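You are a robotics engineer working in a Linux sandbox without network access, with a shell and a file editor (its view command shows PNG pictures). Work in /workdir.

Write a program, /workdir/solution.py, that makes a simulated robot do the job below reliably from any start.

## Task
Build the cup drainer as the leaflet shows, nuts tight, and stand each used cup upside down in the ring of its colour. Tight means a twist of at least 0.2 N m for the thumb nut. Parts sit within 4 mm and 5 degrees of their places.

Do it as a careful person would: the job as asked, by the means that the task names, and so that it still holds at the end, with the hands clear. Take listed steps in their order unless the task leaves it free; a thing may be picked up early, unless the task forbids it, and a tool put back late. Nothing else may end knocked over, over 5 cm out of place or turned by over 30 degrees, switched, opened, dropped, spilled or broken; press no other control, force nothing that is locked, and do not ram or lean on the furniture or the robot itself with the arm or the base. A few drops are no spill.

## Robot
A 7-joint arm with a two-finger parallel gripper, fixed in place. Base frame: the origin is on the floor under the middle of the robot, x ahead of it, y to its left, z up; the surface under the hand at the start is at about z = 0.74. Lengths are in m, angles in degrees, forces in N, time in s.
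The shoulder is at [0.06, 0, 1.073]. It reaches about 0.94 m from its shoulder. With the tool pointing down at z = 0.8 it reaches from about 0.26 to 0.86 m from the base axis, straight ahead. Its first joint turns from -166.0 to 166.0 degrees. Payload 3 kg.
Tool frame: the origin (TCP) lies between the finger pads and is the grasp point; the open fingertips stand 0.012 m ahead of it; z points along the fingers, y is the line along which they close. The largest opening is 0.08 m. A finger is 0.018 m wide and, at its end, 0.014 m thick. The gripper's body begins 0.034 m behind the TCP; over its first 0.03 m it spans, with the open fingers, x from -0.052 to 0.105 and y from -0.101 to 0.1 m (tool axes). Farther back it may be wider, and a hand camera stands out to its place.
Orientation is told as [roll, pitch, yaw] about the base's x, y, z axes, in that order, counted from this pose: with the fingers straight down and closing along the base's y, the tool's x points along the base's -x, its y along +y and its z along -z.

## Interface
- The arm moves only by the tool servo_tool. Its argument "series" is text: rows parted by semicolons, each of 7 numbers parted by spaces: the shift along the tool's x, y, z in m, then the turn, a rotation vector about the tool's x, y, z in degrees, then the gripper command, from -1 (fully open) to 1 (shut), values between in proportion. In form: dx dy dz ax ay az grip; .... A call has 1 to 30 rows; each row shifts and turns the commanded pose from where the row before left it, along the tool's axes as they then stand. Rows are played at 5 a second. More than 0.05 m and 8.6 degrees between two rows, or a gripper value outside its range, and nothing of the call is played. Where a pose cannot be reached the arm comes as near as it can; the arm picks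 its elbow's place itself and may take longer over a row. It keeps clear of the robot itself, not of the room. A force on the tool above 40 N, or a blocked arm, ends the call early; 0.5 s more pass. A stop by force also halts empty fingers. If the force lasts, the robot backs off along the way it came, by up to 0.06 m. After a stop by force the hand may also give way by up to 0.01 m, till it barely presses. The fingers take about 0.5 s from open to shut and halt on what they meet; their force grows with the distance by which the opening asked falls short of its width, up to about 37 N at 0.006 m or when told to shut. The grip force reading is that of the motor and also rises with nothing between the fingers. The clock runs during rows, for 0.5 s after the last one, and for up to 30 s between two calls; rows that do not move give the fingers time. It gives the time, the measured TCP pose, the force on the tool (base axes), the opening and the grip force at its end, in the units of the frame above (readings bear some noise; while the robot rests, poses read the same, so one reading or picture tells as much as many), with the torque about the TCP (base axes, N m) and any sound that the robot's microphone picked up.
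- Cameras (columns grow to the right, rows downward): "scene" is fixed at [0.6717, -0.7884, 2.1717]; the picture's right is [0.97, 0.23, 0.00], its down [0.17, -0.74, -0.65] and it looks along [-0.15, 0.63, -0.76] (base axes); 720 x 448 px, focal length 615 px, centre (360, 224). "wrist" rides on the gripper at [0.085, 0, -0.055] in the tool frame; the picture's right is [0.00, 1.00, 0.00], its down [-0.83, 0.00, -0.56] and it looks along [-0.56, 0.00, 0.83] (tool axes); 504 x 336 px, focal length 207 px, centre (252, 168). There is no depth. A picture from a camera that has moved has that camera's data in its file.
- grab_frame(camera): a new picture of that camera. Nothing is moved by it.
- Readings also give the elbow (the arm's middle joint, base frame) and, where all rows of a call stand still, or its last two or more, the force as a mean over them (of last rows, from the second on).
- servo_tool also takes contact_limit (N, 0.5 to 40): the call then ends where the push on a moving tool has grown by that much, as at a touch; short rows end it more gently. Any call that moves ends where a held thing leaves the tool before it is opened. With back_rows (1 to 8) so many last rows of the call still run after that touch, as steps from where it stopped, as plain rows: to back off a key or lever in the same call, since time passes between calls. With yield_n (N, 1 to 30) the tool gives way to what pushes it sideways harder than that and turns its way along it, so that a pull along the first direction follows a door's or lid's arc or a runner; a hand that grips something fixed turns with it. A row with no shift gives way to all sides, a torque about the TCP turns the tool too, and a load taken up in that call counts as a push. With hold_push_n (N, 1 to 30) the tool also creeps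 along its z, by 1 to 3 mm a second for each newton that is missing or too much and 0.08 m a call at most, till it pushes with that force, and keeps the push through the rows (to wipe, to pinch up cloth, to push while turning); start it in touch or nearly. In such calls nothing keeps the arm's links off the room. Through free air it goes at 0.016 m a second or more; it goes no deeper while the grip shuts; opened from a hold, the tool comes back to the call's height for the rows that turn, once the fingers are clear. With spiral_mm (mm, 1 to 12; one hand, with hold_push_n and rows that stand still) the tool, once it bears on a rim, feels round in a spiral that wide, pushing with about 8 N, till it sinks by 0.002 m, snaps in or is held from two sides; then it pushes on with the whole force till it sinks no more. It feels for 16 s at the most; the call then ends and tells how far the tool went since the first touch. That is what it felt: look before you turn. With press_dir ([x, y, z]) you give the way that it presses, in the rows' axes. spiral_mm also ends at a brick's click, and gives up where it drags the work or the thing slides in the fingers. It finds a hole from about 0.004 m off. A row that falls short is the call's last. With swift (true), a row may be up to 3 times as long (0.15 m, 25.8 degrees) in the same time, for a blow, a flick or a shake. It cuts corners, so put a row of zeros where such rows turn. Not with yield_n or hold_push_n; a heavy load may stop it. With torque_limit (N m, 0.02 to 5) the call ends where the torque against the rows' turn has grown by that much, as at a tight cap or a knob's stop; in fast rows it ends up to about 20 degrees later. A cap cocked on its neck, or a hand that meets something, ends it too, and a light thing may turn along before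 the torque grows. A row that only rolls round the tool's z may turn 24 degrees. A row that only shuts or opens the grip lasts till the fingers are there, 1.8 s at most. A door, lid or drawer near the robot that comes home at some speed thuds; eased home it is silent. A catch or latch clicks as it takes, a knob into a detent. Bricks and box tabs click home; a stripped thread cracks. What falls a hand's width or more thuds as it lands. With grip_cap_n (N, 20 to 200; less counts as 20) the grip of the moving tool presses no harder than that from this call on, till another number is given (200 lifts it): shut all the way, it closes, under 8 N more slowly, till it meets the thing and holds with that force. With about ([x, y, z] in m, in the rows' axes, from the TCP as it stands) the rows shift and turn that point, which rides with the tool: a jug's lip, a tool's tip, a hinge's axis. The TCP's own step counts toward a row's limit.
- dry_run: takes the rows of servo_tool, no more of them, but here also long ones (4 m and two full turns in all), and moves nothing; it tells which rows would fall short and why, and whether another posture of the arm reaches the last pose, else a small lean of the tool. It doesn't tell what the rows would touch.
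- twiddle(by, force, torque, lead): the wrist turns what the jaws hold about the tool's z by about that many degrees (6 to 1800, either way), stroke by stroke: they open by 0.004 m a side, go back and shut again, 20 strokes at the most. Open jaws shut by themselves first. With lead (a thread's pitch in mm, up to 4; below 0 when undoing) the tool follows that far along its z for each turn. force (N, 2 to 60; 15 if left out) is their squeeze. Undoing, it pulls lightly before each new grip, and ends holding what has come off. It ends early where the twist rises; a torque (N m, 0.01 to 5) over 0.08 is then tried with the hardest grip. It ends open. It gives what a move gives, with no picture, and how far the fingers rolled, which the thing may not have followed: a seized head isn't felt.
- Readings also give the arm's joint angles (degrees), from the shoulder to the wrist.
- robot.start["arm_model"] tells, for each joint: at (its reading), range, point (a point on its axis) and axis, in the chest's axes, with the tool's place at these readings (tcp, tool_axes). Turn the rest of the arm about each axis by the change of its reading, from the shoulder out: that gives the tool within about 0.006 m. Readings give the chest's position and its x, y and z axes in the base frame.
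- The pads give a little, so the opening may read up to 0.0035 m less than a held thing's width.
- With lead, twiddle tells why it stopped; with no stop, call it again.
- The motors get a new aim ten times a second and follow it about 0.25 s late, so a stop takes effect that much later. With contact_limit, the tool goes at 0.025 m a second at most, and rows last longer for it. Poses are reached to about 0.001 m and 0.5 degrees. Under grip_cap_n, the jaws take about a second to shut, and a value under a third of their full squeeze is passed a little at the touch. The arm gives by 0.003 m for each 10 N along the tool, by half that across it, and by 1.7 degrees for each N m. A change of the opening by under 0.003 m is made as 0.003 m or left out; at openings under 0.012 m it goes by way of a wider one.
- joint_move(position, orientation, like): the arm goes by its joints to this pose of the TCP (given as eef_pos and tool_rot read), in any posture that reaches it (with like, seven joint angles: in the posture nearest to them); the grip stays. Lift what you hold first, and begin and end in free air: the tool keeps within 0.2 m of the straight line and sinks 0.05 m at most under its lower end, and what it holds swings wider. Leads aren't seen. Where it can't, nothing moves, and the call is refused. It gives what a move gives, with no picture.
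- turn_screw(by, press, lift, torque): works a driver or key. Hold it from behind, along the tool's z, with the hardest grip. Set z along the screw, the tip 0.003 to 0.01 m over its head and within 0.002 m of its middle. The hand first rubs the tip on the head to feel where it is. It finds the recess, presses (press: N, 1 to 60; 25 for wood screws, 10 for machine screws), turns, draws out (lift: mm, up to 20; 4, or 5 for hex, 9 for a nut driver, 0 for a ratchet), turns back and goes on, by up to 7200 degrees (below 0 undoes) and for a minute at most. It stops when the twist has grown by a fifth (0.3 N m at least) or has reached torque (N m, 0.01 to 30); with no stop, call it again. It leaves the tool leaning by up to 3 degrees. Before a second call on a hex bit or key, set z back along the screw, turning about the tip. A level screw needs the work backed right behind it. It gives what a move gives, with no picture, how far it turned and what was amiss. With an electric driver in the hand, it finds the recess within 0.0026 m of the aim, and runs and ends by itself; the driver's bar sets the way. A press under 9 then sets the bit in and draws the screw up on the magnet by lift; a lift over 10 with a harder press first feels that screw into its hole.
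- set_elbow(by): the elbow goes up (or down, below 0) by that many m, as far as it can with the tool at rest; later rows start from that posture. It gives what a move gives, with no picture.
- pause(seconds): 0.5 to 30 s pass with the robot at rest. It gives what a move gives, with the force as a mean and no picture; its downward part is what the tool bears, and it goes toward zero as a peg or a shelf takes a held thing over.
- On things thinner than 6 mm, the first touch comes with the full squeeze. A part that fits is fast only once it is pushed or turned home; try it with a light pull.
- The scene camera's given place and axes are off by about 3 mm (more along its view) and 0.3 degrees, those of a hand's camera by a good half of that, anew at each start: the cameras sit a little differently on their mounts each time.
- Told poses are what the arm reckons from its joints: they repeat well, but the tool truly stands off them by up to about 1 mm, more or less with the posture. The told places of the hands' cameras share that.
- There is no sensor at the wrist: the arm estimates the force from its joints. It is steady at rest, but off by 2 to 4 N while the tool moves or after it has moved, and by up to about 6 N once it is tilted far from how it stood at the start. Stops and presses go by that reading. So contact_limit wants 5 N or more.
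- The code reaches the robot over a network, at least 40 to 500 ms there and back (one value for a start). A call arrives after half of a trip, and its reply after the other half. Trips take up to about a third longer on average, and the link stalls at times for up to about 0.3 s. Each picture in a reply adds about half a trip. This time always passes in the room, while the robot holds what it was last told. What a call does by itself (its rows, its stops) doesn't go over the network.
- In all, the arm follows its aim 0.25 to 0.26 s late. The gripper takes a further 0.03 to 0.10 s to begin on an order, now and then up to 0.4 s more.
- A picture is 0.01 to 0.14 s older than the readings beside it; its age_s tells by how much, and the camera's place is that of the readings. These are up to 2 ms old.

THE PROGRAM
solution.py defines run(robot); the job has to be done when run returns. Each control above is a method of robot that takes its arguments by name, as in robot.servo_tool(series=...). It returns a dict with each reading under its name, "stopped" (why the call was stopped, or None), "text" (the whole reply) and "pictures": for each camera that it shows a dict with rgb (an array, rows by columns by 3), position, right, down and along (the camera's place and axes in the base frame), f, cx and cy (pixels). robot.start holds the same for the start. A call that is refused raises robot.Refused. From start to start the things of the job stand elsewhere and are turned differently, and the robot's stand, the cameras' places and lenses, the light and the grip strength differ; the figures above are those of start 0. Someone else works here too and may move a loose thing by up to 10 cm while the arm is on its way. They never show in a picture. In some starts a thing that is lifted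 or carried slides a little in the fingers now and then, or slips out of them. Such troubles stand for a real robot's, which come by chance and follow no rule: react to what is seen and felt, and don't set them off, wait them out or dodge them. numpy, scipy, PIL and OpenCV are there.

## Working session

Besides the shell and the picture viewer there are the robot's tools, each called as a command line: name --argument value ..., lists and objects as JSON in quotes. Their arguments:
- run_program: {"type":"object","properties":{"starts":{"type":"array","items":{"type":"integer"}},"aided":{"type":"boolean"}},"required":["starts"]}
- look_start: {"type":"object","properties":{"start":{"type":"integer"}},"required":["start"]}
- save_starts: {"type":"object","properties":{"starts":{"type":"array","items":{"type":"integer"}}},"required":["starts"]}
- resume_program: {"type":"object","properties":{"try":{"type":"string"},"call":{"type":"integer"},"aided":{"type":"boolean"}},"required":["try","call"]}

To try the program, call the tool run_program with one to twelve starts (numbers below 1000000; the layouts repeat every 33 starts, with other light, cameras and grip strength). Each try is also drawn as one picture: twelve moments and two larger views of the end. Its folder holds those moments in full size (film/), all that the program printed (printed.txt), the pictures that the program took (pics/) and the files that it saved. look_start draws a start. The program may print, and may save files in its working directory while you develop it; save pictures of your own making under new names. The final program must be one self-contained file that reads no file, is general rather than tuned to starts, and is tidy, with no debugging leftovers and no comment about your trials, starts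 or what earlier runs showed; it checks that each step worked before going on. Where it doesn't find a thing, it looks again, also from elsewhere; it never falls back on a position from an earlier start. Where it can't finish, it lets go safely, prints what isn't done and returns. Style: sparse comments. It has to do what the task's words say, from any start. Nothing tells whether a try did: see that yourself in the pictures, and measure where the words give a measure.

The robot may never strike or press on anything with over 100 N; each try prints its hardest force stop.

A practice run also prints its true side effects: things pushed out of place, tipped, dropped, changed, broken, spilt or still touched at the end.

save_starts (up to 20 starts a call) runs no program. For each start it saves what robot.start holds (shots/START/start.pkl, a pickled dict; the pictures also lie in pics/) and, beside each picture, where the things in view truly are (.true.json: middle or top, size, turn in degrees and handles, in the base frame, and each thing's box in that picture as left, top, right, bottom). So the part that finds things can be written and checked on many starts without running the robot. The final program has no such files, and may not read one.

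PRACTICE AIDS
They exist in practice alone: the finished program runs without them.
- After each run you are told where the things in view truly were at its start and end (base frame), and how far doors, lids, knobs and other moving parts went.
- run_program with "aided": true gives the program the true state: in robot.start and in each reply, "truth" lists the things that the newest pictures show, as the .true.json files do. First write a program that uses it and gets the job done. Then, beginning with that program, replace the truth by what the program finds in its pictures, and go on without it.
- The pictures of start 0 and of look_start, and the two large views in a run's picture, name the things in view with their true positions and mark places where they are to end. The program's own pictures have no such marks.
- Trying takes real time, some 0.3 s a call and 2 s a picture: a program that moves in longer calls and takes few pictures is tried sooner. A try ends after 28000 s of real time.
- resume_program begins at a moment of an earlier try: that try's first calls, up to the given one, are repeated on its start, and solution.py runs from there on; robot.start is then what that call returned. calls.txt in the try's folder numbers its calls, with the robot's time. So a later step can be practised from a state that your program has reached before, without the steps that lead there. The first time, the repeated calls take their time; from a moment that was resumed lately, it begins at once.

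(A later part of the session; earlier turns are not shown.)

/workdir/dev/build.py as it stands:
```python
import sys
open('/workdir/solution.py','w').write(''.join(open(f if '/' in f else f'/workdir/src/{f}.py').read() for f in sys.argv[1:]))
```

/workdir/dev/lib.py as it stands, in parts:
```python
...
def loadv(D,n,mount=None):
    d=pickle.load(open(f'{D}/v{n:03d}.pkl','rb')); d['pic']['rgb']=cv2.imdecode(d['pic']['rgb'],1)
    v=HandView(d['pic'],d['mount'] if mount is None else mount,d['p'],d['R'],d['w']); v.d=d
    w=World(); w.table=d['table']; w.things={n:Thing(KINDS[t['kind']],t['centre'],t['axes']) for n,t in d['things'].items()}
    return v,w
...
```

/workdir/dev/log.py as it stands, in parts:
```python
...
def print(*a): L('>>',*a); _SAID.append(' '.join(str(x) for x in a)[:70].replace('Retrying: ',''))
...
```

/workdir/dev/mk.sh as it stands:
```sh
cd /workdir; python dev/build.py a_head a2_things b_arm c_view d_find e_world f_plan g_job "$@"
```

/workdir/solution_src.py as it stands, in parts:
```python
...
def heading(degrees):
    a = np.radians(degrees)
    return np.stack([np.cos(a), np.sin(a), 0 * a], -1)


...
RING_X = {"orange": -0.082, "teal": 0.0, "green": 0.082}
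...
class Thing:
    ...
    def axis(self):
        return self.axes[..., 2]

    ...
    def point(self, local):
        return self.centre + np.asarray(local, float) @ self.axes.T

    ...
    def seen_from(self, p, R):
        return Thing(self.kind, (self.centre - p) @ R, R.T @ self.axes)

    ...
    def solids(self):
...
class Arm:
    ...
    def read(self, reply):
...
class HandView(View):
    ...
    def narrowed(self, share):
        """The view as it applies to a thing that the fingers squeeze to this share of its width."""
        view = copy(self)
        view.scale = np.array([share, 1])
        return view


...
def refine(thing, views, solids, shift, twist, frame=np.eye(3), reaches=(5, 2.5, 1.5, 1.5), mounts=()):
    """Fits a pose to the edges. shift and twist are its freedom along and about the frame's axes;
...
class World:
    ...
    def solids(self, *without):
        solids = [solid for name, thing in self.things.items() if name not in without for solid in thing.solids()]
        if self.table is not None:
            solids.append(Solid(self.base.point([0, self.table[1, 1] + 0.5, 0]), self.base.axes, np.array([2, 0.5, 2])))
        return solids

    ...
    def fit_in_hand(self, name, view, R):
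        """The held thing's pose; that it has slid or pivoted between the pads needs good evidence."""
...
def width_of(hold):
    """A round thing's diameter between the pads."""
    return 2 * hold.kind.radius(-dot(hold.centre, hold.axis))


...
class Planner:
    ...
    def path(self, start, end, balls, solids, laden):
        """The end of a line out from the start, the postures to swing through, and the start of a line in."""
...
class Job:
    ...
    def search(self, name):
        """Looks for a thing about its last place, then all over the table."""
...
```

View /workdir/runs/039_start1/steps.png

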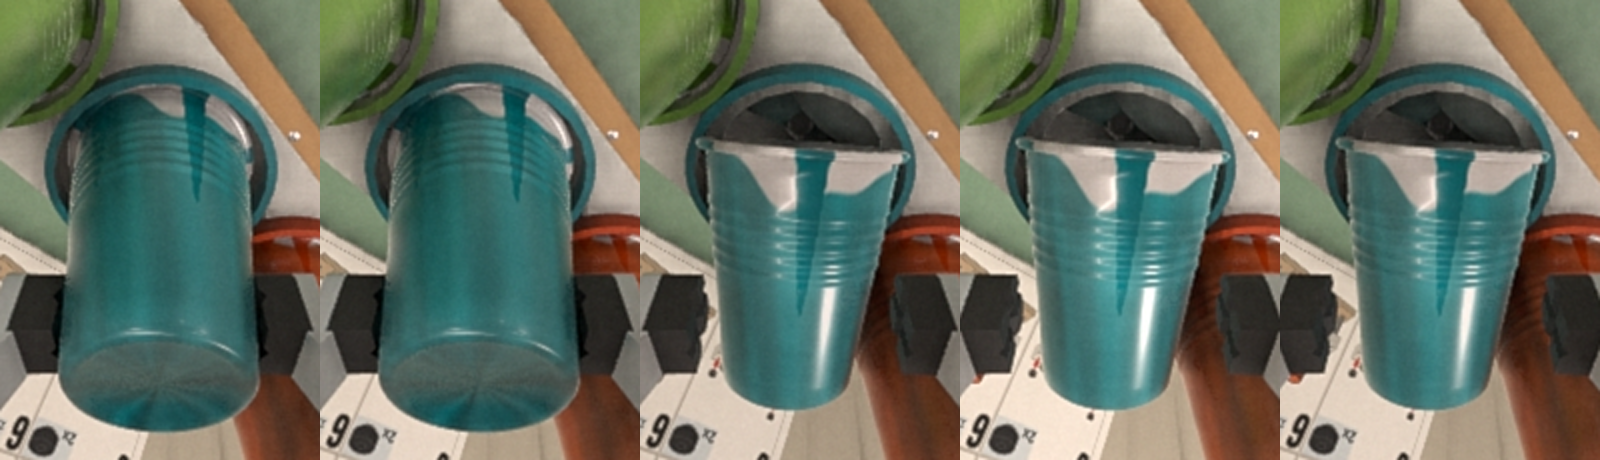

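```bash
cd /workdir && cat > dev/t30.py <<'E'
exec(open('/workdir/dev/lib.py').read())
import re
def cases(globs):
  for D in sorted(sum([glob.glob('runs/'+g) for g in globs],[])):
    if not os.path.exists(D+'/log.txt'): continue
    L=open(D+'/log.txt').read()
    for m in re.finditer(r'put hopper \[\s*(\S+)\s+\S+\s+0.04\s*\] tilt180\n((?:  .*\n)+)',L):
        b=m.group(2); l=re.search(r'left v(\d+)',b); hs=re.findall(r'hold v(\d+)',b)
        if not l or len(hs)<2: continue
        x=float(m.group(1)); col=min(RING_X,key=lambda c:abs(RING_X[c]-x))
        V=[loadv(D,int(n)) for n in (hs[-2],hs[-1],l.group(1))]
        T=[[t for t in v.d['truth'] if col in t['name']] for v,w in V]; h=[t for v,w in V for t in v.d['truth'] if 'hopper' in t['name']]
        if all(T) and h and T[2][0]['tilt']>175: yield D[5:]+' '+col[:3]+' v'+hs[-2],x,V,[t[0] for t in T],h[0]
if __name__=='__main__':
  rows=[]
  for tag,x,V,T,h in cases(sys.argv[1:]):
    (v1,w1),(v2,w2),(v3,w3)=V; name=v1.d['held']; R=v2.d['R']; c=[np.array(t['centre']) for t in T]
    t0=w1.things[name]; hold=t0.seen_from(v1.d['p'],v1.d['R']); vv=v1.narrowed(min(1,v1.d['w']/width_of(hold)))
    t=refine(w1.fit_in_hand(name,vv,v1.d['R']),[vv],[],[0.002,0.001,0.002],[3,3,1.5],v1.d['R']); hs=t.seen_from(v1.d['p'],v1.d['R'])
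    hop=refine(w1.things['hopper'],[v1],w1.solids('hopper'),[0.003,0.003,0.0004],[0.01,0.01,0.3],reaches=(4,2,1.5))
    ring=np.array(h['centre'])+x*heading(h['yaw'])
    rows.append(np.r_[(t0.centre-c[0])@R,(t.centre-c[0])@R,(c[2]-c[1])@R,((hop.point([x,0,0])-ring)@R)[:2],((w1.things['hopper'].point([x,0,0])-ring)@R)[:2],hs.axis[0]*0.0573,v1.mount[:3]]*1e3)
  R=np.array(rows); print('prior xyz | fit xyz | release xyz | hopfit xy | hop xy| lean | mount'); print(R.mean(0).round(1)); print(R.std(0).round(1))
E
python dev/t30.py '023*' '035*'
```

```text
prior xyz | fit xyz | release xyz | hopfit xy | hop xy| lean | mount
[-0.   0.1  0.5 -0.4 -0.   0.5 -0.1 -0.5  0.4  0.7  0.2  0.2  0.2 -1.   0.6 -0.3 -0.8]
[0.9 0.5 0.9 0.8 0.6 0.5 0.5 0.8 0.8 0.7 0.6 0.6 0.6 1.  0.9 0.9 1.8]
```

```bash
cd /workdir; ls; wc -l src/*; sh dev/mk.sh dev/log.py; wc -l solution.py; cat src/g_job.py
```

```text
dev
pics
runs
shots
solution.py
solution_src.py
src
src_ctx3
start0
view
  175 src/a2_things.py
   59 src/a_head.py
  145 src/b_arm.py
   99 src/c_view.py
  294 src/d_find.py
  166 src/e_world.py
  285 src/f_plan.py
  509 src/g_job.py
 1732 total
1808 solution.py


# ---------------------------------------------------------------- the job

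SURVEY = [(-0.15, 0), (0.0, -80), (0.1, 0), (0.15, 80), (0.38, 0)]
WIDE_SURVEY = SURVEY + [(0.6, 0), (0.3, 180), (-0.1, 180)]
ROUND_THE_MAST = np.array([(65, -50, 75, 110), (75, -70, 45, 85), (72, -70, -5, 88), (45, -50, -5, 105), (45, -20, 0, 125)])
NUDGES = np.vstack([0 * UP, circle(0 * UP, 0.0018, 4)])
CUP_SQUEEZE = 7.0
NUT_TIGHT_AT = PLATE_ON_SPACERS + NUT.collar + NUT.height / 2


class Job:
    def __init__(self, robot):
        self.robot = robot
        self.arm = Arm(robot)
        self.world = World()
        self.planner = Planner(self.arm.chain, self.world)
        self.mount = np.zeros(6)
        self.views = {}
        self.held, self.hold, self.misses = None, None, 0
        self.placed = {}
        self.unexplored = []
        self.rechecked = set()

    # ---- moving

    def riding(self):
        hand = hand_balls(self.arm.width)
        return np.vstack([hand, self.hold.balls()]) if self.held else hand

    def obstacles(self):
        return self.world.solids(self.held) + self.unexplored

    def move(self, p, R=None):
        arm, R = self.arm, self.arm.aim_R if R is None else R
        stopped = arm.line(p, R)
        if not stopped and norm(arm.p - p) > 0.002:
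            arm.aim, arm.aim_R = arm.p, arm.R
            stopped = arm.line(p, R)
        if stopped or norm(arm.p - p) > 0.005:
            raise Trouble(stopped or "the hand fell short of its aim")

    def travel(self, p, R, q):
        arm = self.arm
        out, postures, into, bend = self.planner.path((arm.aim, arm.aim_R, arm.q), (p, R, q), self.riding(),
                                                      self.obstacles(), bool(self.held))
        if norm(out - arm.aim) > 0.001:
            self.move(out)
        legs = int(np.abs(postures[-1] - postures[0]).max() // 70) + 1
        cuts = np.linspace(0, len(postures) - 1, legs + (legs % 2 if bend else 0) + 1).round().astype(int)
        for first, last in zip(cuts, cuts[1:]):
            ps, Rs = arm.chain.forward(postures[first:last + 1])[:2]
            if last == cuts[-1]:
                ps[-1], Rs[-1] = into, R
            stopped = arm.swing(ps, Rs, postures[last])
            if stopped:
                raise Trouble(stopped)
        if norm(into - p) > 0.001 or norm(arm.p - p) > 0.002:
            self.move(p, R)

    def clear_mast(self):
        """An arm that is hooked behind the robot's mast is stood up and brought round it."""
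        arm = self.arm
        if gaps(self.planner.arm_balls(arm.q[None]), [MAST]).min() > 0:
            return
        for posture in ROUND_THE_MAST:
            q = np.r_[posture, 0, 75, arm.q[6]]
            stopped = arm.swing(*arm.chain.forward(q[None])[:2], q)
            if stopped:
                raise Trouble(stopped)

    def back_off(self):
        self.arm.line(self.arm.aim - BACK_OFF * self.arm.aim_R[:, 2])

    # ---- looking

    def look(self):
        arm = self.arm
        arm.wait(1)
        picture = self.robot.grab_frame(camera="wrist")["pictures"]["wrist"]
        if self.held:
            self.world.things[self.held] = self.hold.carried_by(arm.p, arm.R)
        return HandView(picture, self.mount, arm.p, arm.R, arm.width)

    def tour(self, stations, distance):
        """Pictures of the given points along the given bearings, as far as the arm gets there."""
        views = []
        for point, yaw in stations:
            try:
                self.travel(*self.planner.viewpoint(point, yaw, distance, self.riding(), self.obstacles()))
                views.append(self.look())
            except Trouble as trouble:
                print("No view:", trouble)
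        if not views:
            raise Trouble("there is no place to look from")
        return views

    def look_round(self, point, yaws):
        ahead = bearing(self.world.base.axes[:, 1])
        return self.tour([(point, ahead + yaw) for yaw in yaws], 0.3)

    def overview(self, stations):
        base = self.world.base
        return self.tour([(base.point([x, -0.03, -0.02]), bearing(base.axes[:, 1]) + yaw) for x, yaw in stations], 0.4)

    def survey(self):
        world, scene_mount = self.world, np.zeros(6)
        views = [View(self.robot.start["pictures"]["scene"], scene_mount)]
        self.unexplored = [Solid(0.85 * UP, np.eye(3), np.array([2, 2, 0.17]))]
        bearings = [0, 45, -45, 90, -90]
        while not world.find_base(views):
            if not bearings:
                raise Trouble("the drainer's base was not found")
            yaw = bearings.pop(0)
            views += self.tour([(0.6 * heading(yaw) + TABLE * UP, yaw)], 0.45)
        base = world.base
        self.unexplored = [Solid(base.point([0, y, 0]), base.axes, np.array([2, 0.5, top])) for y, top in ((0, 0.15), (0.68, 0.26))]
        views += self.overview(SURVEY)
        world.find_base(views, (self.mount, scene_mount))
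        world.find_surroundings(views)
        missing = [name for name in PARTS if not self.find(name, views)]
        if missing:
            views += self.overview(WIDE_SURVEY[len(SURVEY):])
            for name in missing:
                self.find(name, views)
        self.unexplored = []

    def find(self, name, views, near=None, least=FOUND):
        found = self.world.find(name, views, near, least)
        if found:
            self.views[name] = views
        return found

    def search(self, name):
        """Looks for a thing about its last place, then all over the table."""
        self.arm.jaws(0.08)
        if name in self.world.things:
            last = self.world.things[name].centre
            near = last * [1, 1, 0] + (self.world.floor(name, last) + 0.03) * UP
            views = self.look_round(near, (0, -70, 70))
            for other in self.loose():
                if other != name and self.moved(other, views):
                    self.find(other, views, self.world.things[other].centre)
            if self.find(name, views, near):
                return
        views = self.overview(WIDE_SURVEY)
        if not any(self.find(name, views, least=least) for least in (FOUND, GLIMPSED)):
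            self.world.things.pop(name, None)
            raise Trouble(f"the {name} was not found")

    def moved(self, name, views):
        world = self.world
        fit, shown = world.evidence(name, views, slack=0.003)
        return shown > (0.15 if name == "hopper" else 0.35) and fit < 0.35 and agreement(world.things[name], views, world.solids(name)) < 0.3

    def watch(self, name):
        """Looks closely at the thing to be taken; if it or a neighbour has moved, finds it again."""
        world, view = self.world, self.look()
        moved = {other: world.things[other].centre for other in self.loose() if other not in self.rechecked
                 and norm(world.things[other].centre - self.arm.p) < 0.28 and self.moved(other, [view])}
        if moved:
            self.back_off()
            for other, last in moved.items():
                self.search(other)
                if norm(world.things[other].centre - last) < 0.006:
                    self.rechecked.add(other)
            raise Trouble(f"not where it was: {', '.join(moved)}")
        views = self.views[name][-5:] + [view]
        thing, alone = world.fit(name, views), world.refit(name, [view])
        better = world.merit(name, [view], alone) > max(SEEN, world.merit(name, [view], thing) + 0.2)
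        if better and norm(alone.centre - thing.centre) > 0.003:
            views, thing = [view], alone
        self.views[name], world.things[name] = views, thing
        if thing.kind is NUT:
            world.things[name] = world.with_collar(name, views)

    def watch_hold(self):
        """Measures how the held thing sits in the fingers."""
        world, arm, view = self.world, self.arm, self.look()
        self.check_grip()
        share = min(1, arm.width / width_of(self.hold)) if self.hold.kind in CUPS else 1
        thing = world.fit_in_hand(self.held, view.narrowed(share), arm.R)
        world.things[self.held], self.hold = thing, thing.seen_from(arm.p, arm.R)
        return view

    # ---- taking

    def check_grip(self):
        """If the fingers have lost their thing, finds it again."""
        arm, name, kind = self.arm, self.held, self.hold.kind
        low, high = (0.012, 0.028) if kind is HOPPER else (2 * kind.foot - 0.006, 2 * (kind.top + kind.lip) + 0.003)
        if low < arm.width < high and arm.squeeze > 1.5:
            return
        self.held = None
        arm.jaws(opening_for(self.hold))
        self.back_off()
        self.search(name)
        raise Trouble(f"the {name} is not in the fingers")

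    def grasp_pose(self, name, hold, R):
        p, R = tool_pose(self.world.things[name], hold, R)
        return p + max(0, 0.002 - headroom(posed(hand_balls(self.arm.width), p, R))) * UP, R

    def approach(self, name, hold, access):
        """Brings the open fingers round the thing."""
        arm = self.arm
        arm.jaws(opening_for(hold))
        self.travel(access.p - BACK_OFF * access.R[:, 2] + HOVER * UP, access.R, access.q)
        self.watch(name)
        p, R = self.grasp_pose(name, hold, access.R)
        if norm(p - access.p) > 0.006 or angle(R[:, 2], access.R[:, 2]) > 6:
            raise Trouble(f"the {name} lies differently")
        self.move(p - BACK_OFF * R[:, 2], R)
        arm.line(p, contact_limit=8)
        if norm(arm.p - p) > 0.004:
            self.back_off()
            self.search(name)
            raise Trouble(f"the fingers met something on the way to the {name}")
        self.watch(name)
        p, R = self.grasp_pose(name, hold, R)
        if norm(p - arm.aim) > 0.008 or angle(R[:, 2], arm.aim_R[:, 2]) > 10:
            self.back_off()
            raise Trouble(f"the {name} lies differently")
        if norm(p - arm.aim) > 0.0015:
            arm.line(p, R, contact_limit=8)

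    def grip_gently(self, hold):
        """Dents a cup by a few millimetres in one slow stroke: less is unsteady, and more would crack it."""
        arm = self.arm
        dent = np.interp(-dot(hold.centre, hold.axis), [0, 0.02, 0.027, 0.029], [0.003, 0.0046, 0.0046, 0.003])
        for more in (0, 0.0016):
            arm.jaws(opening_for(hold), grip_cap_n=20)
            arm.jaws(width_of(hold) - dent - more)
            arm.wait()
            if arm.squeeze > CUP_SQUEEZE:
                return

    def take(self, name, hold, access, lift):
        arm = self.arm
        self.approach(name, hold, access)
        seen = self.world.things[name].seen_from(arm.p, arm.R)
        if hold.kind in CUPS:
            self.grip_gently(seen)
        else:
            arm.shut()
        self.held, self.hold, self.misses = name, seen.shifted((hold.centre - seen.centre) * Y), 0
        self.rechecked.clear()
        self.check_grip()
        self.move(arm.aim + lift * UP)

    def fetch(self, name, goal):
        """Takes a thing in a hold that leads to its goal or, with no goal, to a resting place."""
        world, kind = self.world, PARTS[name]
        thing, holds = world.things[name], holds_of(kind)
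        ends = [thing, thing.flipped()] if kind is SPACER else [thing]
        takes = [self.planner.access(end[None], holds, world.solids(name))[0] for end in ends]
        costs = np.array([take.cost for take in takes])
        if costs.min() == np.inf:
            self.search(name)
            raise Trouble(f"the {name} is out of the hand's reach")
        hold = self.planner.destination(name, goal, holds, costs.min(0) + holds.costs)[0]
        end = np.argmin(costs[:, hold])
        world.things[name] = ends[end]
        rods = world.base.point(patch(RODS, [0], 0))
        on_rod = kind in (SPACER, HOPPER) and norm((thing.balls()[:, None, :3] - rods)[..., :2]).min() < 0.022
        lowest = thing.centre[2] - (0.042 if kind is HOPPER else kind.depth(thing.axis[2]))
        self.take(name, holds.poses[hold], takes[end][hold], max(0.03, (ROD_TOP + 0.015 - lowest) * on_rod))

    def loose(self):
        return [name for name in PARTS if name in self.world.things and name not in self.placed]

    def effort(self, name, *without):
        if name not in self.world.things:
            return 99
        return self.planner.effort(self.world.things[name], self.world.solids(name, *without))

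    def blocker(self, name, goal):
        """A loose part that has to go before this one can be taken and put, if there is one."""
        world, others = self.world, [other for other in self.loose() if other != name]

        def cost(*without):
            if goal is None:
                return self.effort(name, *without)
            place = goal.over(world.things[goal.on])
            seat = place.shifted(-goal.drop * UP).balls()
            taken = any(gaps(seat, world.things[other].solids()).min() < 0.001 for other in others if other not in without)
            return self.effort(name, *without) + self.planner.effort(place, world.solids(name, *without), goal.rise) + 99 * taken

        if cost() < cost(*others) + RESTAGING:
            return None
        movable = [other for other in others if self.effort(other) < 99]
        return min(movable, key=lambda other: cost(other) + 20 * norm(world.things[other].centre - world.things[name].centre), default=None)

    def shut_in(self, step):
        """A loose part that would be hard to take once this step is done, if there is one."""
        world, loose = self.world, self.loose()
        built = [solid for name in step for solid in finished(world.base)[name].solids()]
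        for name in loose:
            if name not in step and self.planner.effort(world.things[name], world.solids(*loose) + built) > self.effort(name, *loose) + 2:
                return name
        return None

    # ---- putting

    def single_hold(self):
        hold = self.hold
        across = unit(np.cross(Y, hold.axis))
        poses = (hold if hold.kind is HOPPER else replace(hold, axes=np.array([across, np.cross(hold.axis, across), hold.axis]).T))[None]
        return Holds(poses, opening_for(poses), np.zeros(1))

    def deliver(self, goal):
        """Puts the held thing at its goal or, where this hold can't do that, down on the way."""
        self.watch_hold()
        self.misses += 1
        if self.misses > 6:
            return self.set_down()
        self.put(self.planner.destination(self.held, goal if self.misses < 6 else None, self.single_hold(), np.zeros(1), self.misses > 3)[1])

    def put(self, goal):
        arm, world, name = self.arm, self.world, self.held
        access = self.planner.access(goal.over(world.things[goal.on])[None], self.single_hold(), world.solids(name), goal.rise)[0, 0]
        if access.cost == np.inf:
            raise Trouble(f"the {name} cannot be put there in this hold")
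        self.travel(access.p + (goal.rise + 0.02) * UP, access.R, access.q)
        for nudge in NUDGES:
            view = self.watch_hold()
            place = goal.over(world.sighted(goal.on, view) if goal.rise else world.base)
            p, R = tool_pose(place, self.hold, access.R)
            if norm(p - access.p) > 0.012 or angle(R[:, 2], access.R[:, 2]) > 10:
                raise Trouble(f"the {name} has slid in the fingers")
            self.move(p + nudge + (goal.rise + 0.007) * UP, R)
            if self.lower(p + nudge, goal):
                return self.let_go(place.shifted(-goal.drop * UP))
            self.move(p + (goal.rise + 0.02) * UP)
        self.misses += 3
        raise Trouble(f"the {name} does not go into its place")

    def lower(self, p, goal):
        """Lowers the held thing till it bears; tells whether it got past the top of its rod or ring."""
        arm, kind = self.arm, self.hold.kind
        allowed = 0.5 * goal.rise if goal.drop else 0.004 if goal.rise else 0.008
        if kind in CUPS:
            arm.line(p - 0.002 * UP, step=0.002, contact_limit=5)
        else:
            arm.line(p - (0 if goal.drop else 0.005) * UP, contact_limit=6)
            if goal.rise and arm.p[2] - p[2] > allowed:
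                arm.feel_down()
        self.check_grip()
        if kind in CUPS and goal.rise:
            self.watch_hold()
            return self.in_place(self.held, goal)
        return arm.p[2] - p[2] < allowed

    def let_go(self, place):
        world, name = self.world, self.held
        self.held = None
        self.arm.jaws(opening_for(self.hold))
        self.arm.wait()
        world.things[name] = place
        self.back_off()
        self.move(self.arm.aim + HOVER * UP)
        self.views[name] = [self.look()]
        if not world.confirm(name, self.views[name], place):
            self.search(name)

    def set_down(self):
        """Lowers the held thing on to whatever is under it, and lets go."""
        arm = self.arm
        if not arm.line(arm.aim - headroom(posed(self.riding(), arm.aim, arm.aim_R)) * UP, step=0.004, contact_limit=6):
            arm.line(arm.aim - 0.004 * UP, step=0.002, contact_limit=5)
        self.let_go(self.hold.carried_by(arm.p, arm.R))

    # ---- the nuts

    def tighten(self, name, goal):
        """Spins the nut down, then turns it home in the hardest grip."""
        arm, world = self.arm, self.world
        seat = goal.over(world.things["hopper"]).centre * [1, 1, 0] + NUT_TIGHT_AT * UP
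        R = tool(bearing(world.base.axes[:, 0]) + np.array([0, 180]))
        q, reached = arm.chain.solve(np.tile(seat + 0.05 * UP, (2, 1)), R)
        best = np.argmin(np.abs(q[:, 6] + 90) + 1e3 * ~reached)
        R, q = R[best], q[best]
        arm.jaws(0.042)
        self.travel(seat + 0.05 * UP, R, q)
        tight = False
        for _ in range(7):
            self.move(seat + 0.0145 * UP, R)
            stopped = arm.twiddle(by=720, lead=1.25, force=40, torque=0.3)
            arm.jaws(0.042)
            self.move(seat + 0.0145 * UP, turn(UP, (arm.q[6] - q[6]) / 2) @ arm.R)
            self.move(seat + 0.0145 * UP, R)
            tight = "torque" in (stopped or "") and self.turn_home(seat + 0.007 * UP, R)
            if tight:
                break
        self.move(seat + 0.05 * UP, R)
        self.views[name] = [self.look()]
        world.confirm(name, self.views[name], Thing(NUT, seat, np.eye(3)))
        if not tight:
            self.search(name)
            raise Trouble(f"the {name} has not come tight")

    def turn_home(self, p, R):
        arm = self.arm
        arm.line(p, turn(UP, 30) @ R, contact_limit=8)
        arm.shut()
        gripped = abs(arm.width - 2 * NUT.foot) < 0.004
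        stopped = arm.line(arm.aim, turn(UP, -30) @ R, turn_step=2.5, torque_limit=0.35)
        arm.jaws(0.042)
        return gripped and "torque" in (stopped or "")

    # ---- the steps

    def in_place(self, name, goal):
        thing, place = self.world.things[name], goal.over(self.world.things[goal.on])
        off = thing.centre - place.centre + goal.drop * UP
        if thing.kind is NUT:
            return norm(off[:2]) < 0.005 and -0.011 < off[2] < 0.006 and thing.tilt < 20
        skew = angle(thing.axes[:, 0], place.axes[:, 0]) if thing.kind is HOPPER else 0
        tilt = min(thing.tilt, 180 - thing.tilt) if thing.kind is SPACER else angle(thing.axis, place.axis)
        return norm(off[:2]) < 0.004 and abs(off[2]) < 0.004 and max(tilt, skew) < 4.5

    def advance(self, name, goal):
        """Does the next thing that brings a part to its goal or, with no goal, out of the way."""
        if self.held == name:
            self.deliver(goal)
            return goal is None
        if self.held:
            self.deliver(None)
        elif name not in self.world.things:
            self.search(name)
        elif goal and self.in_place(name, goal):
            if PARTS[name] is NUT:
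                self.tighten(name, goal)
            self.placed[name] = goal
            return True
        else:
            blocker = self.blocker(name, goal)
            self.fetch(*((blocker, None) if blocker else (name, goal)))
        return False

    def bring(self, name, goal):
        failures = 0
        for _ in range(30):
            self.planner.variety = 0.7 * max(0, failures - 1)
            try:
                if self.advance(name, goal):
                    return
            except Trouble as trouble:
                print("Retrying:", trouble)
                failures += 1 if name in self.world.things else 3
            if failures > 7 and not self.held:
                return

    def inspect(self):
        """Looks the drainer over; what is not in its place is to be done again."""
        world = self.world
        views = self.look_round(world.base.point([0, 0, 0.09]), (-50, 50))
        for name, goal in list(self.placed.items()):
            if world.evidence(name, views)[1] < 0.8:
                continue
            del self.placed[name]
            if not (world.confirm(name, views, world.things[name]) and self.in_place(name, goal)):
                self.search(name)
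            if self.in_place(name, goal):
                self.placed[name] = goal

    def do_step(self, step):
        """Places the step's parts, the easiest first."""
        for _ in range(4):
            name = self.shut_in(step)
            if name is None:
                break
            self.bring(name, None)
        waiting = [name for name in step if name not in self.placed]
        while waiting:
            name = min(waiting, key=self.effort)
            waiting.remove(name)
            self.bring(name, step[name])
        return all(name in self.placed for name in step)

    def build(self):
        self.clear_mast()
        self.survey()
        setbacks = 0
        while setbacks < 4:
            step = next((step for step in STEPS if not all(name in self.placed for name in step)), None)
            if step is None:
                return
            before = len(self.placed)
            try:
                done = self.do_step(step)
                self.inspect()
            except Trouble as trouble:
                print("Retrying:", trouble)
                done = False
            setbacks += not done or len(self.placed) <= before


def run(robot):
    job = Job(robot)
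    try:
        job.build()
        if job.held:
            job.set_down()
    except Trouble as trouble:
        print("Stopped:", trouble)
    undone = [name for step in STEPS for name in step if name not in job.placed]
    print("Not done: " + ", ".join(undone) if undone else "The drainer is built and the cups stand in their rings.")
```

```bash
cd /workdir; cat src/a_head.py src/a2_things.py src/b_arm.py
```

```text
"""Builds the cup drainer of the leaflet and stands the used cups upside down in its rings."""
from copy import copy
from dataclasses import dataclass, replace
from functools import cache, cached_property

import cv2
import numpy as np
from scipy.ndimage import map_coordinates
from scipy.optimize import least_squares
from scipy.spatial.transform import Rotation

X, Y, UP = np.eye(3)
FINGERS_DOWN = np.diag([-1.0, 1.0, -1.0])
CAMERA_AT = np.array([0.085, 0.0, -0.055])
CAMERA_LOOK = np.array([-0.562, 0.0, 0.827])
TABLE = 0.740
BASE_TOP = 0.760


class Trouble(Exception):
    """A step went wrong; it may work when tried again."""


def norm(v):
    return np.linalg.norm(v, axis=-1)


def unit(v):
    return v / (norm(v)[..., None] + 1e-12)


def dot(a, b):
    return np.sum(a * b, axis=-1)


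def turn(axis, degrees):
    return Rotation.from_rotvec(unit(axis) * np.radians(degrees)[..., None]).as_matrix()


def angle(a, b):
    return np.degrees(np.arccos(np.clip(dot(unit(a), unit(b)), -1, 1)))


def heading(degrees):
    a = np.radians(degrees)
    return np.stack([np.cos(a), np.sin(a), 0 * a], -1)


def bearing(v):
    return np.degrees(np.arctan2(v[..., 1], v[..., 0]))


def tool(yaw, tilt=0.0):
    """Tool axes; the camera points against the yaw, and a positive tilt lowers it."""
    return turn(UP, yaw) @ turn(Y, -np.asarray(tilt)) @ FINGERS_DOWN


def grid(*values):
    return [g.ravel() for g in np.meshgrid(*values, indexing="ij")]


# ---------------------------------------------------------------- the kit

ROD_X, ROD_TOP = 0.142, 0.893
PLATE_ON_TABLE, PLATE_ON_SPACERS = 0.782, 0.877
RING_X = {"orange": -0.082, "teal": 0.0, "green": 0.082}
LEAFLET_SLOPE = np.array([0.0, np.sin(np.radians(28)), np.cos(np.radians(28))])


@dataclass(frozen=True)
class Kind:
    """A sort of thing; the round ones are cones about their local z, centred on the origin."""
    name: str
    colour: str = ""
    height: float = 0.0
    foot: float = 0.0
    top: float = 0.0
    lip: float = 0.0
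    collar: float = 0.0
    bevel: float = 0.0

    def radius(self, z):
        return self.foot + (self.top - self.foot) * np.clip(z / self.height + 0.5, 0, 1)

    def depth(self, rise):
        """How far the lowest point lies under the centre when the axis has this upward part."""
        side, end = np.sqrt(np.maximum(0, 1 - rise ** 2)), self.height / 2
        return np.max([self.foot * side + end * rise, (self.top + self.lip) * side - end * rise,
                       0.6 * self.foot * side + (end + self.collar) * rise], 0)

    @property
    def lying_rise(self):
        return np.sin(np.arctan2(self.top + self.lip - self.foot, self.height))


BASE, HOPPER, LEAFLET, PEG_BOARD = Kind("base"), Kind("hopper"), Kind("leaflet"), Kind("peg board")
BEAKER = Kind("beaker", "grey", 0.070, 0.0241, 0.029)
SPACER = Kind("spacer", "black", 0.075, 0.0099, 0.0099)
NUT = Kind("nut", "black", 0.011, 0.0138, 0.0138, collar=0.004)
CUPS = [Kind(f"{colour} cup", colour, 0.080, 0.0218, 0.0331, lip=0.0026, bevel=0.0007) for colour in RING_X]


def axes_about(axis):
    """Axes with the given z and a level y."""
    level = np.cross(UP, axis)
    y = unit(np.where(norm(level)[..., None] < 1e-6, Y, level))
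    return np.stack([np.cross(y, axis), y, axis], -1)


@dataclass
class Thing:
    """A thing's pose, or a batch of poses. The origins of base and hopper lie in their top faces."""
    kind: Kind
    centre: np.ndarray
    axes: np.ndarray

    @property
    def axis(self):
        return self.axes[..., 2]

    @property
    def tilt(self):
        return angle(self.axis, UP)

    def __getitem__(self, index):
        return Thing(self.kind, self.centre[index], self.axes[index])

    def point(self, local):
        return self.centre + np.asarray(local, float) @ self.axes.T

    def local(self, points):
        return (points - self.centre) @ self.axes

    def seen_from(self, p, R):
        return Thing(self.kind, (self.centre - p) @ R, R.T @ self.axes)

    def carried_by(self, p, R):
        return Thing(self.kind, p + R @ self.centre, R @ self.axes)

    def shifted(self, by):
        return replace(self, centre=self.centre + by)

    def flipped(self):
        return replace(self, axes=self.axes * [-1, 1, -1])

    def solids(self):
        kind = self.kind

        def box(centre, half, axes=np.eye(3)):
            return Solid(self.point(centre), self.axes @ axes, np.array(half))

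        def post(x, y, z0, z1, radius, taper=0.0):
            return Solid(self.point([x, y, (z0 + z1) / 2]), self.axes, np.array([radius, radius, (z1 - z0) / 2]), taper)

        if kind is BASE:
            return [box([0, 0, -0.01], [0.165, 0.05, 0.01]), post(0, 0, 0, 0.006, 0.0305),
                    *(post(x, 0, 0, ROD_TOP - BASE_TOP, 0.004) for x in (-ROD_X, ROD_X))]
        if kind is HOPPER:
            return [box([0, 0, -0.021], [0.16, 0.025, 0.021]), box([0, 0, -0.015], [0.124, 0.042, 0.015]),
                    *(post(x, 0, 0, 0.008, 0.041) for x in RING_X.values())]
        if kind is PEG_BOARD:
            return [box([0, 0, 0.005], [0.095, 0.025, 0.005]), *(post(x, 0, 0, 0.026, 0.004) for x in (0.025, 0.075))]
        if kind is LEAFLET:
            back = np.cross(LEAFLET_SLOPE, X)
            return [box(0.145 * LEAFLET_SLOPE + 0.04 * back, [0.212, 0.04, 0.16], np.array([X, back, LEAFLET_SLOPE]).T)]
        wide = kind.top + kind.lip
        return [post(0, 0, -kind.height / 2, kind.height / 2, (kind.foot + wide) / 2, (wide - kind.foot) / kind.height)]

    def balls(self):
        """Rows of centre and radius that roughly fill the thing."""
        kind = self.kind
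        if kind is HOPPER:
            points, radius = patch(np.linspace(-0.142, 0.142, 13), [-0.02, 0.02], -0.02), 0.024
        else:
            radius = min(0.007, kind.height / 2)
            heights = np.linspace(-1, 1, int(kind.height / 0.02) + 2) * (kind.height / 2 - radius)
            points = np.vstack([circle(z * UP, kind.radius(z) + kind.lip - radius, int(kind.top / 0.003) + 2) for z in heights])
        return balls_at(self.point(points), radius)


@dataclass
class Solid:
    """A box or, with a taper, a cone about its local z."""
    centre: np.ndarray
    axes: np.ndarray
    half: np.ndarray
    taper: float = None

    def distance(self, points):
        local = (points - self.centre) @ self.axes
        if self.taper is None:
            gap = np.abs(local) - self.half
        else:
            radius = self.half[0] + self.taper * np.clip(local[..., 2], -self.half[2], self.half[2])
            gap = np.stack([norm(local[..., :2]) - radius, np.abs(local[..., 2]) - self.half[2]], -1)
        return norm(np.maximum(gap, 0)) + np.minimum(gap.max(-1), 0)

    @cached_property
    def extent(self):
        return np.abs(self.axes) @ (self.half + np.array([1, 1, 0]) * (self.taper or 0) * self.half[2])


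def gaps(balls, solids, far=0.05):
    """The distance of each ball from the nearest solid, up to far."""
    points, radii = balls[..., :3].reshape(-1, 3), balls[..., 3].ravel()
    result = np.full(len(points), far)
    low, high = (points - far - radii[:, None]).T.copy(), (points + far + radii[:, None]).T.copy()
    for solid in solids:
        near = np.arange(len(points))
        for k in (2, 0, 1):
            near = near[(low[k, near] < solid.centre[k] + solid.extent[k]) & (high[k, near] > solid.centre[k] - solid.extent[k])]
        result[near] = np.minimum(result[near], solid.distance(points[near]) - radii[near])
    return result.reshape(balls.shape[:-1])


def balls_at(points, radius):
    return np.concatenate([points, np.full((*points.shape[:-1], 1), radius)], -1)


def hidden(points, eye, solids):
    """Which of the points lie within a solid, behind it or nearly so."""
    rays = eye - points[..., None, :]
    steps = np.minimum(np.geomspace(0.004, 0.4, 42)[:, None], norm(rays)[..., None])
    probes = np.concatenate([points[..., None, :] + steps * unit(rays), np.minimum(0.05 * steps, 0.004)], -1)
    return gaps(probes, solids, 0.001).min(-1) < 0


def patch(xs, ys, z):
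    x, y = grid(xs, ys)
    return np.stack([x, y, 0 * x + z], 1)


def circle(centre, radius, n=24):
    return np.asarray(centre) + radius * heading(np.arange(n) * 360 / n)


# ---------------------------------------------------------------- the arm

class Chain:
    """Forward and inverse kinematics for batches of postures."""

    def __init__(self, start):
        model = start["arm_model"]
        chest, axes = np.array(start["chest position"]), np.array(start["chest axes"])
        self.at = np.array(model["at"])
        self.points = chest + np.array(model["point"]) @ axes
        self.axes = unit(np.array(model["axis"]) @ axes)
        self.tcp = chest + np.array(model["tcp"]) @ axes
        self.tool = (np.array(model["tool_axes"]) @ axes).T
        self.low, self.high = (np.array(model["range"]) + [7, -7]).T
        self.low[3], self.high[3] = 33, self.high[3] + 4

    def forward(self, q):
        R, t = np.tile(np.eye(3), (len(q), 1, 1)), np.zeros((len(q), 3))
        points, axes = [], []
        for point, axis, change in zip(self.points, self.axes, (q - self.at).T):
            points.append(R @ point + t)
            axes.append(R @ axis)
            R = R @ turn(axis, change)
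            t = points[-1] - R @ point
        return R @ self.tcp + t, R @ self.tool, np.stack(points, 1), np.stack(axes, 1)

    def first_guess(self, p, R):
        wrist = p - 0.2 * R[:, :, 2] - self.points[0]
        q = np.tile([0.0, 15, 0, 105, 0, 60, 0], (len(p), 1))
        q[:, 0] = bearing(wrist)
        twist = Rotation.from_matrix(self.forward(q)[1].transpose(0, 2, 1) @ R).as_quat()
        middle = (self.low[6] + self.high[6]) / 2
        q[:, 6] = (2 * np.degrees(np.arctan2(twist[:, 2], twist[:, 3])) - middle + 180) % 360 - 180 + middle
        return q

    def solve(self, p, R, seed=None):
        """Postures for the poses, and which of them get there."""
        postures = np.clip(self.first_guess(p, R), self.low, self.high) if seed is None else seed.copy()
        low, high = np.minimum(postures, self.low), np.maximum(postures, self.high)
        left = np.arange(len(p))
        for step in range(36):
            q = postures[left]
            at, axes_now, points, axes = self.forward(q)
            twist = Rotation.from_matrix(R[left] @ axes_now.transpose(0, 2, 1)).as_rotvec()
            error = np.hstack([p[left] - at, 0.25 * twist])
            J = np.concatenate([np.cross(axes, at[:, None] - points), 0.25 * axes], 2)
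            J = J * np.where((q <= low[left]) | (q >= high[left]), 0.2, 1.0)[..., None]
            pull = np.radians(-q) * [0, 0, 0.2, 0, 0.03, 0, 0] * (seed is None and step < 12)
            rest = error - np.einsum("nj,njk->nk", pull, J)
            weights = np.linalg.solve(J.transpose(0, 2, 1) @ J + 3e-4 * np.eye(6), rest[..., None])
            change = np.degrees((J @ weights)[..., 0] + pull)
            change *= np.minimum(1, 25 / (np.abs(change).max(1, keepdims=True) + 1e-9))
            postures[left] = np.clip(q + change, low[left], high[left])
            left = left[(norm(error) > 3e-4) | (seed is None and step < 12)]
            if not len(left):
                break
        return postures, ~np.isin(np.arange(len(p)), left)

    def strain(self, q):
        """Grows near the joints' limits, with a swung elbow and with a straight wrist."""
        room = np.minimum(q - self.low - 5 * np.eye(7)[3], self.high - q)
        return np.exp(-room / 12).sum(1) + (q[:, 2] / 45) ** 2 + np.abs(q[:, 4]) / 200 + np.exp(-np.maximum(q[:, 5], 0) / 10)


class Arm:
    """The robot's controls, with the commanded pose kept track of."""

    def __init__(self, robot):
        self.robot = robot
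        self.chain = Chain(robot.start)
        self.read(robot.start)
        self.aim, self.aim_R = self.p, self.R
        self.grip = -1.0

    def read(self, reply):
        self.reply = reply
        self.p = np.array(reply["eef_pos"])
        self.R = Rotation.from_euler("xyz", reply["tool_rot"], degrees=True).as_matrix() @ FINGERS_DOWN
        self.q = np.array(reply["joint angles"])
        self.width = reply["grip_width"]
        self.squeeze = reply["gripper_force"]
        return reply.get("stopped")

    def play(self, rows, **options):
        for i in range(0, len(rows), 30):
            series = "; ".join(" ".join(f"{v:.5f}" for v in (*row, self.grip)) for row in rows[i:i + 30])
            stopped = self.read(self.robot.servo_tool(series=series, **options))
            if stopped:
                return stopped
        return None

    def rows(self, ps, Rs, step=0.025, turn_step=7.0):
        """Rows that lead from the commanded pose straight through each of the given ones."""
        rows = []
        for p0, R0, p1, R1 in zip([self.aim, *ps], [self.aim_R, *Rs], ps, Rs):
            twist = Rotation.from_matrix(R0.T @ R1).as_rotvec(degrees=True)
            n = int(max(1, np.ceil(norm(p1 - p0) / step), np.ceil(norm(twist) / turn_step)))
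            rows += [[*((p1 - p0) / n @ R0 @ turn(twist, norm(twist) * i / n)), *twist / n] for i in range(n)]
        return rows

    def line(self, p, R=None, step=0.025, turn_step=7.0, **options):
        """Moves straight to a pose; returns why it was stopped, if it was."""
        R = self.aim_R if R is None else R
        stopped = self.play(self.rows([p], [R], step, turn_step), **options)
        shift = p - self.aim
        if not stopped:
            self.aim, self.aim_R = p, R
        elif "row's line" in stopped and np.allclose(R, self.aim_R):
            self.aim = self.aim + shift * np.clip(dot(self.p - self.aim, shift) / (dot(shift, shift) + 1e-12), 0, 1)
        else:
            self.aim, self.aim_R = self.p, self.R
        return stopped

    def swing(self, ps, Rs, q):
        """Goes by the joints to the last pose, in the given posture, or else by rows through all poses."""
        rpy = Rotation.from_matrix(Rs[-1] @ FINGERS_DOWN).as_euler("xyz", degrees=True)
        try:
            stopped = self.read(self.robot.joint_move(position=ps[-1].tolist(), orientation=rpy.tolist(), like=q.tolist()))
        except self.robot.Refused:
            stopped = self.play(self.rows(ps, Rs))
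        self.aim, self.aim_R = (self.p, self.R) if stopped else (ps[-1], Rs[-1])
        return stopped

    def feel_down(self):
        """Presses down and feels round till the held thing sinks."""
        self.play([[0] * 6] * 5, hold_push_n=8, spiral_mm=4, press_dir=(-UP @ self.aim_R).tolist())
        self.aim = self.p

    def twiddle(self, **options):
        stopped = self.read(self.robot.twiddle(**options))
        self.aim, self.aim_R = self.p, self.R
        return stopped

    def jaws(self, width, **options):
        self.grip = float(np.clip(1 - width / 0.04, -1, 1))
        return self.play([[0] * 6], **options)

    def shut(self):
        self.jaws(0, grip_cap_n=200)
        self.wait()

    def wait(self, rows=2):
        return self.play([[0] * 6] * rows)
```

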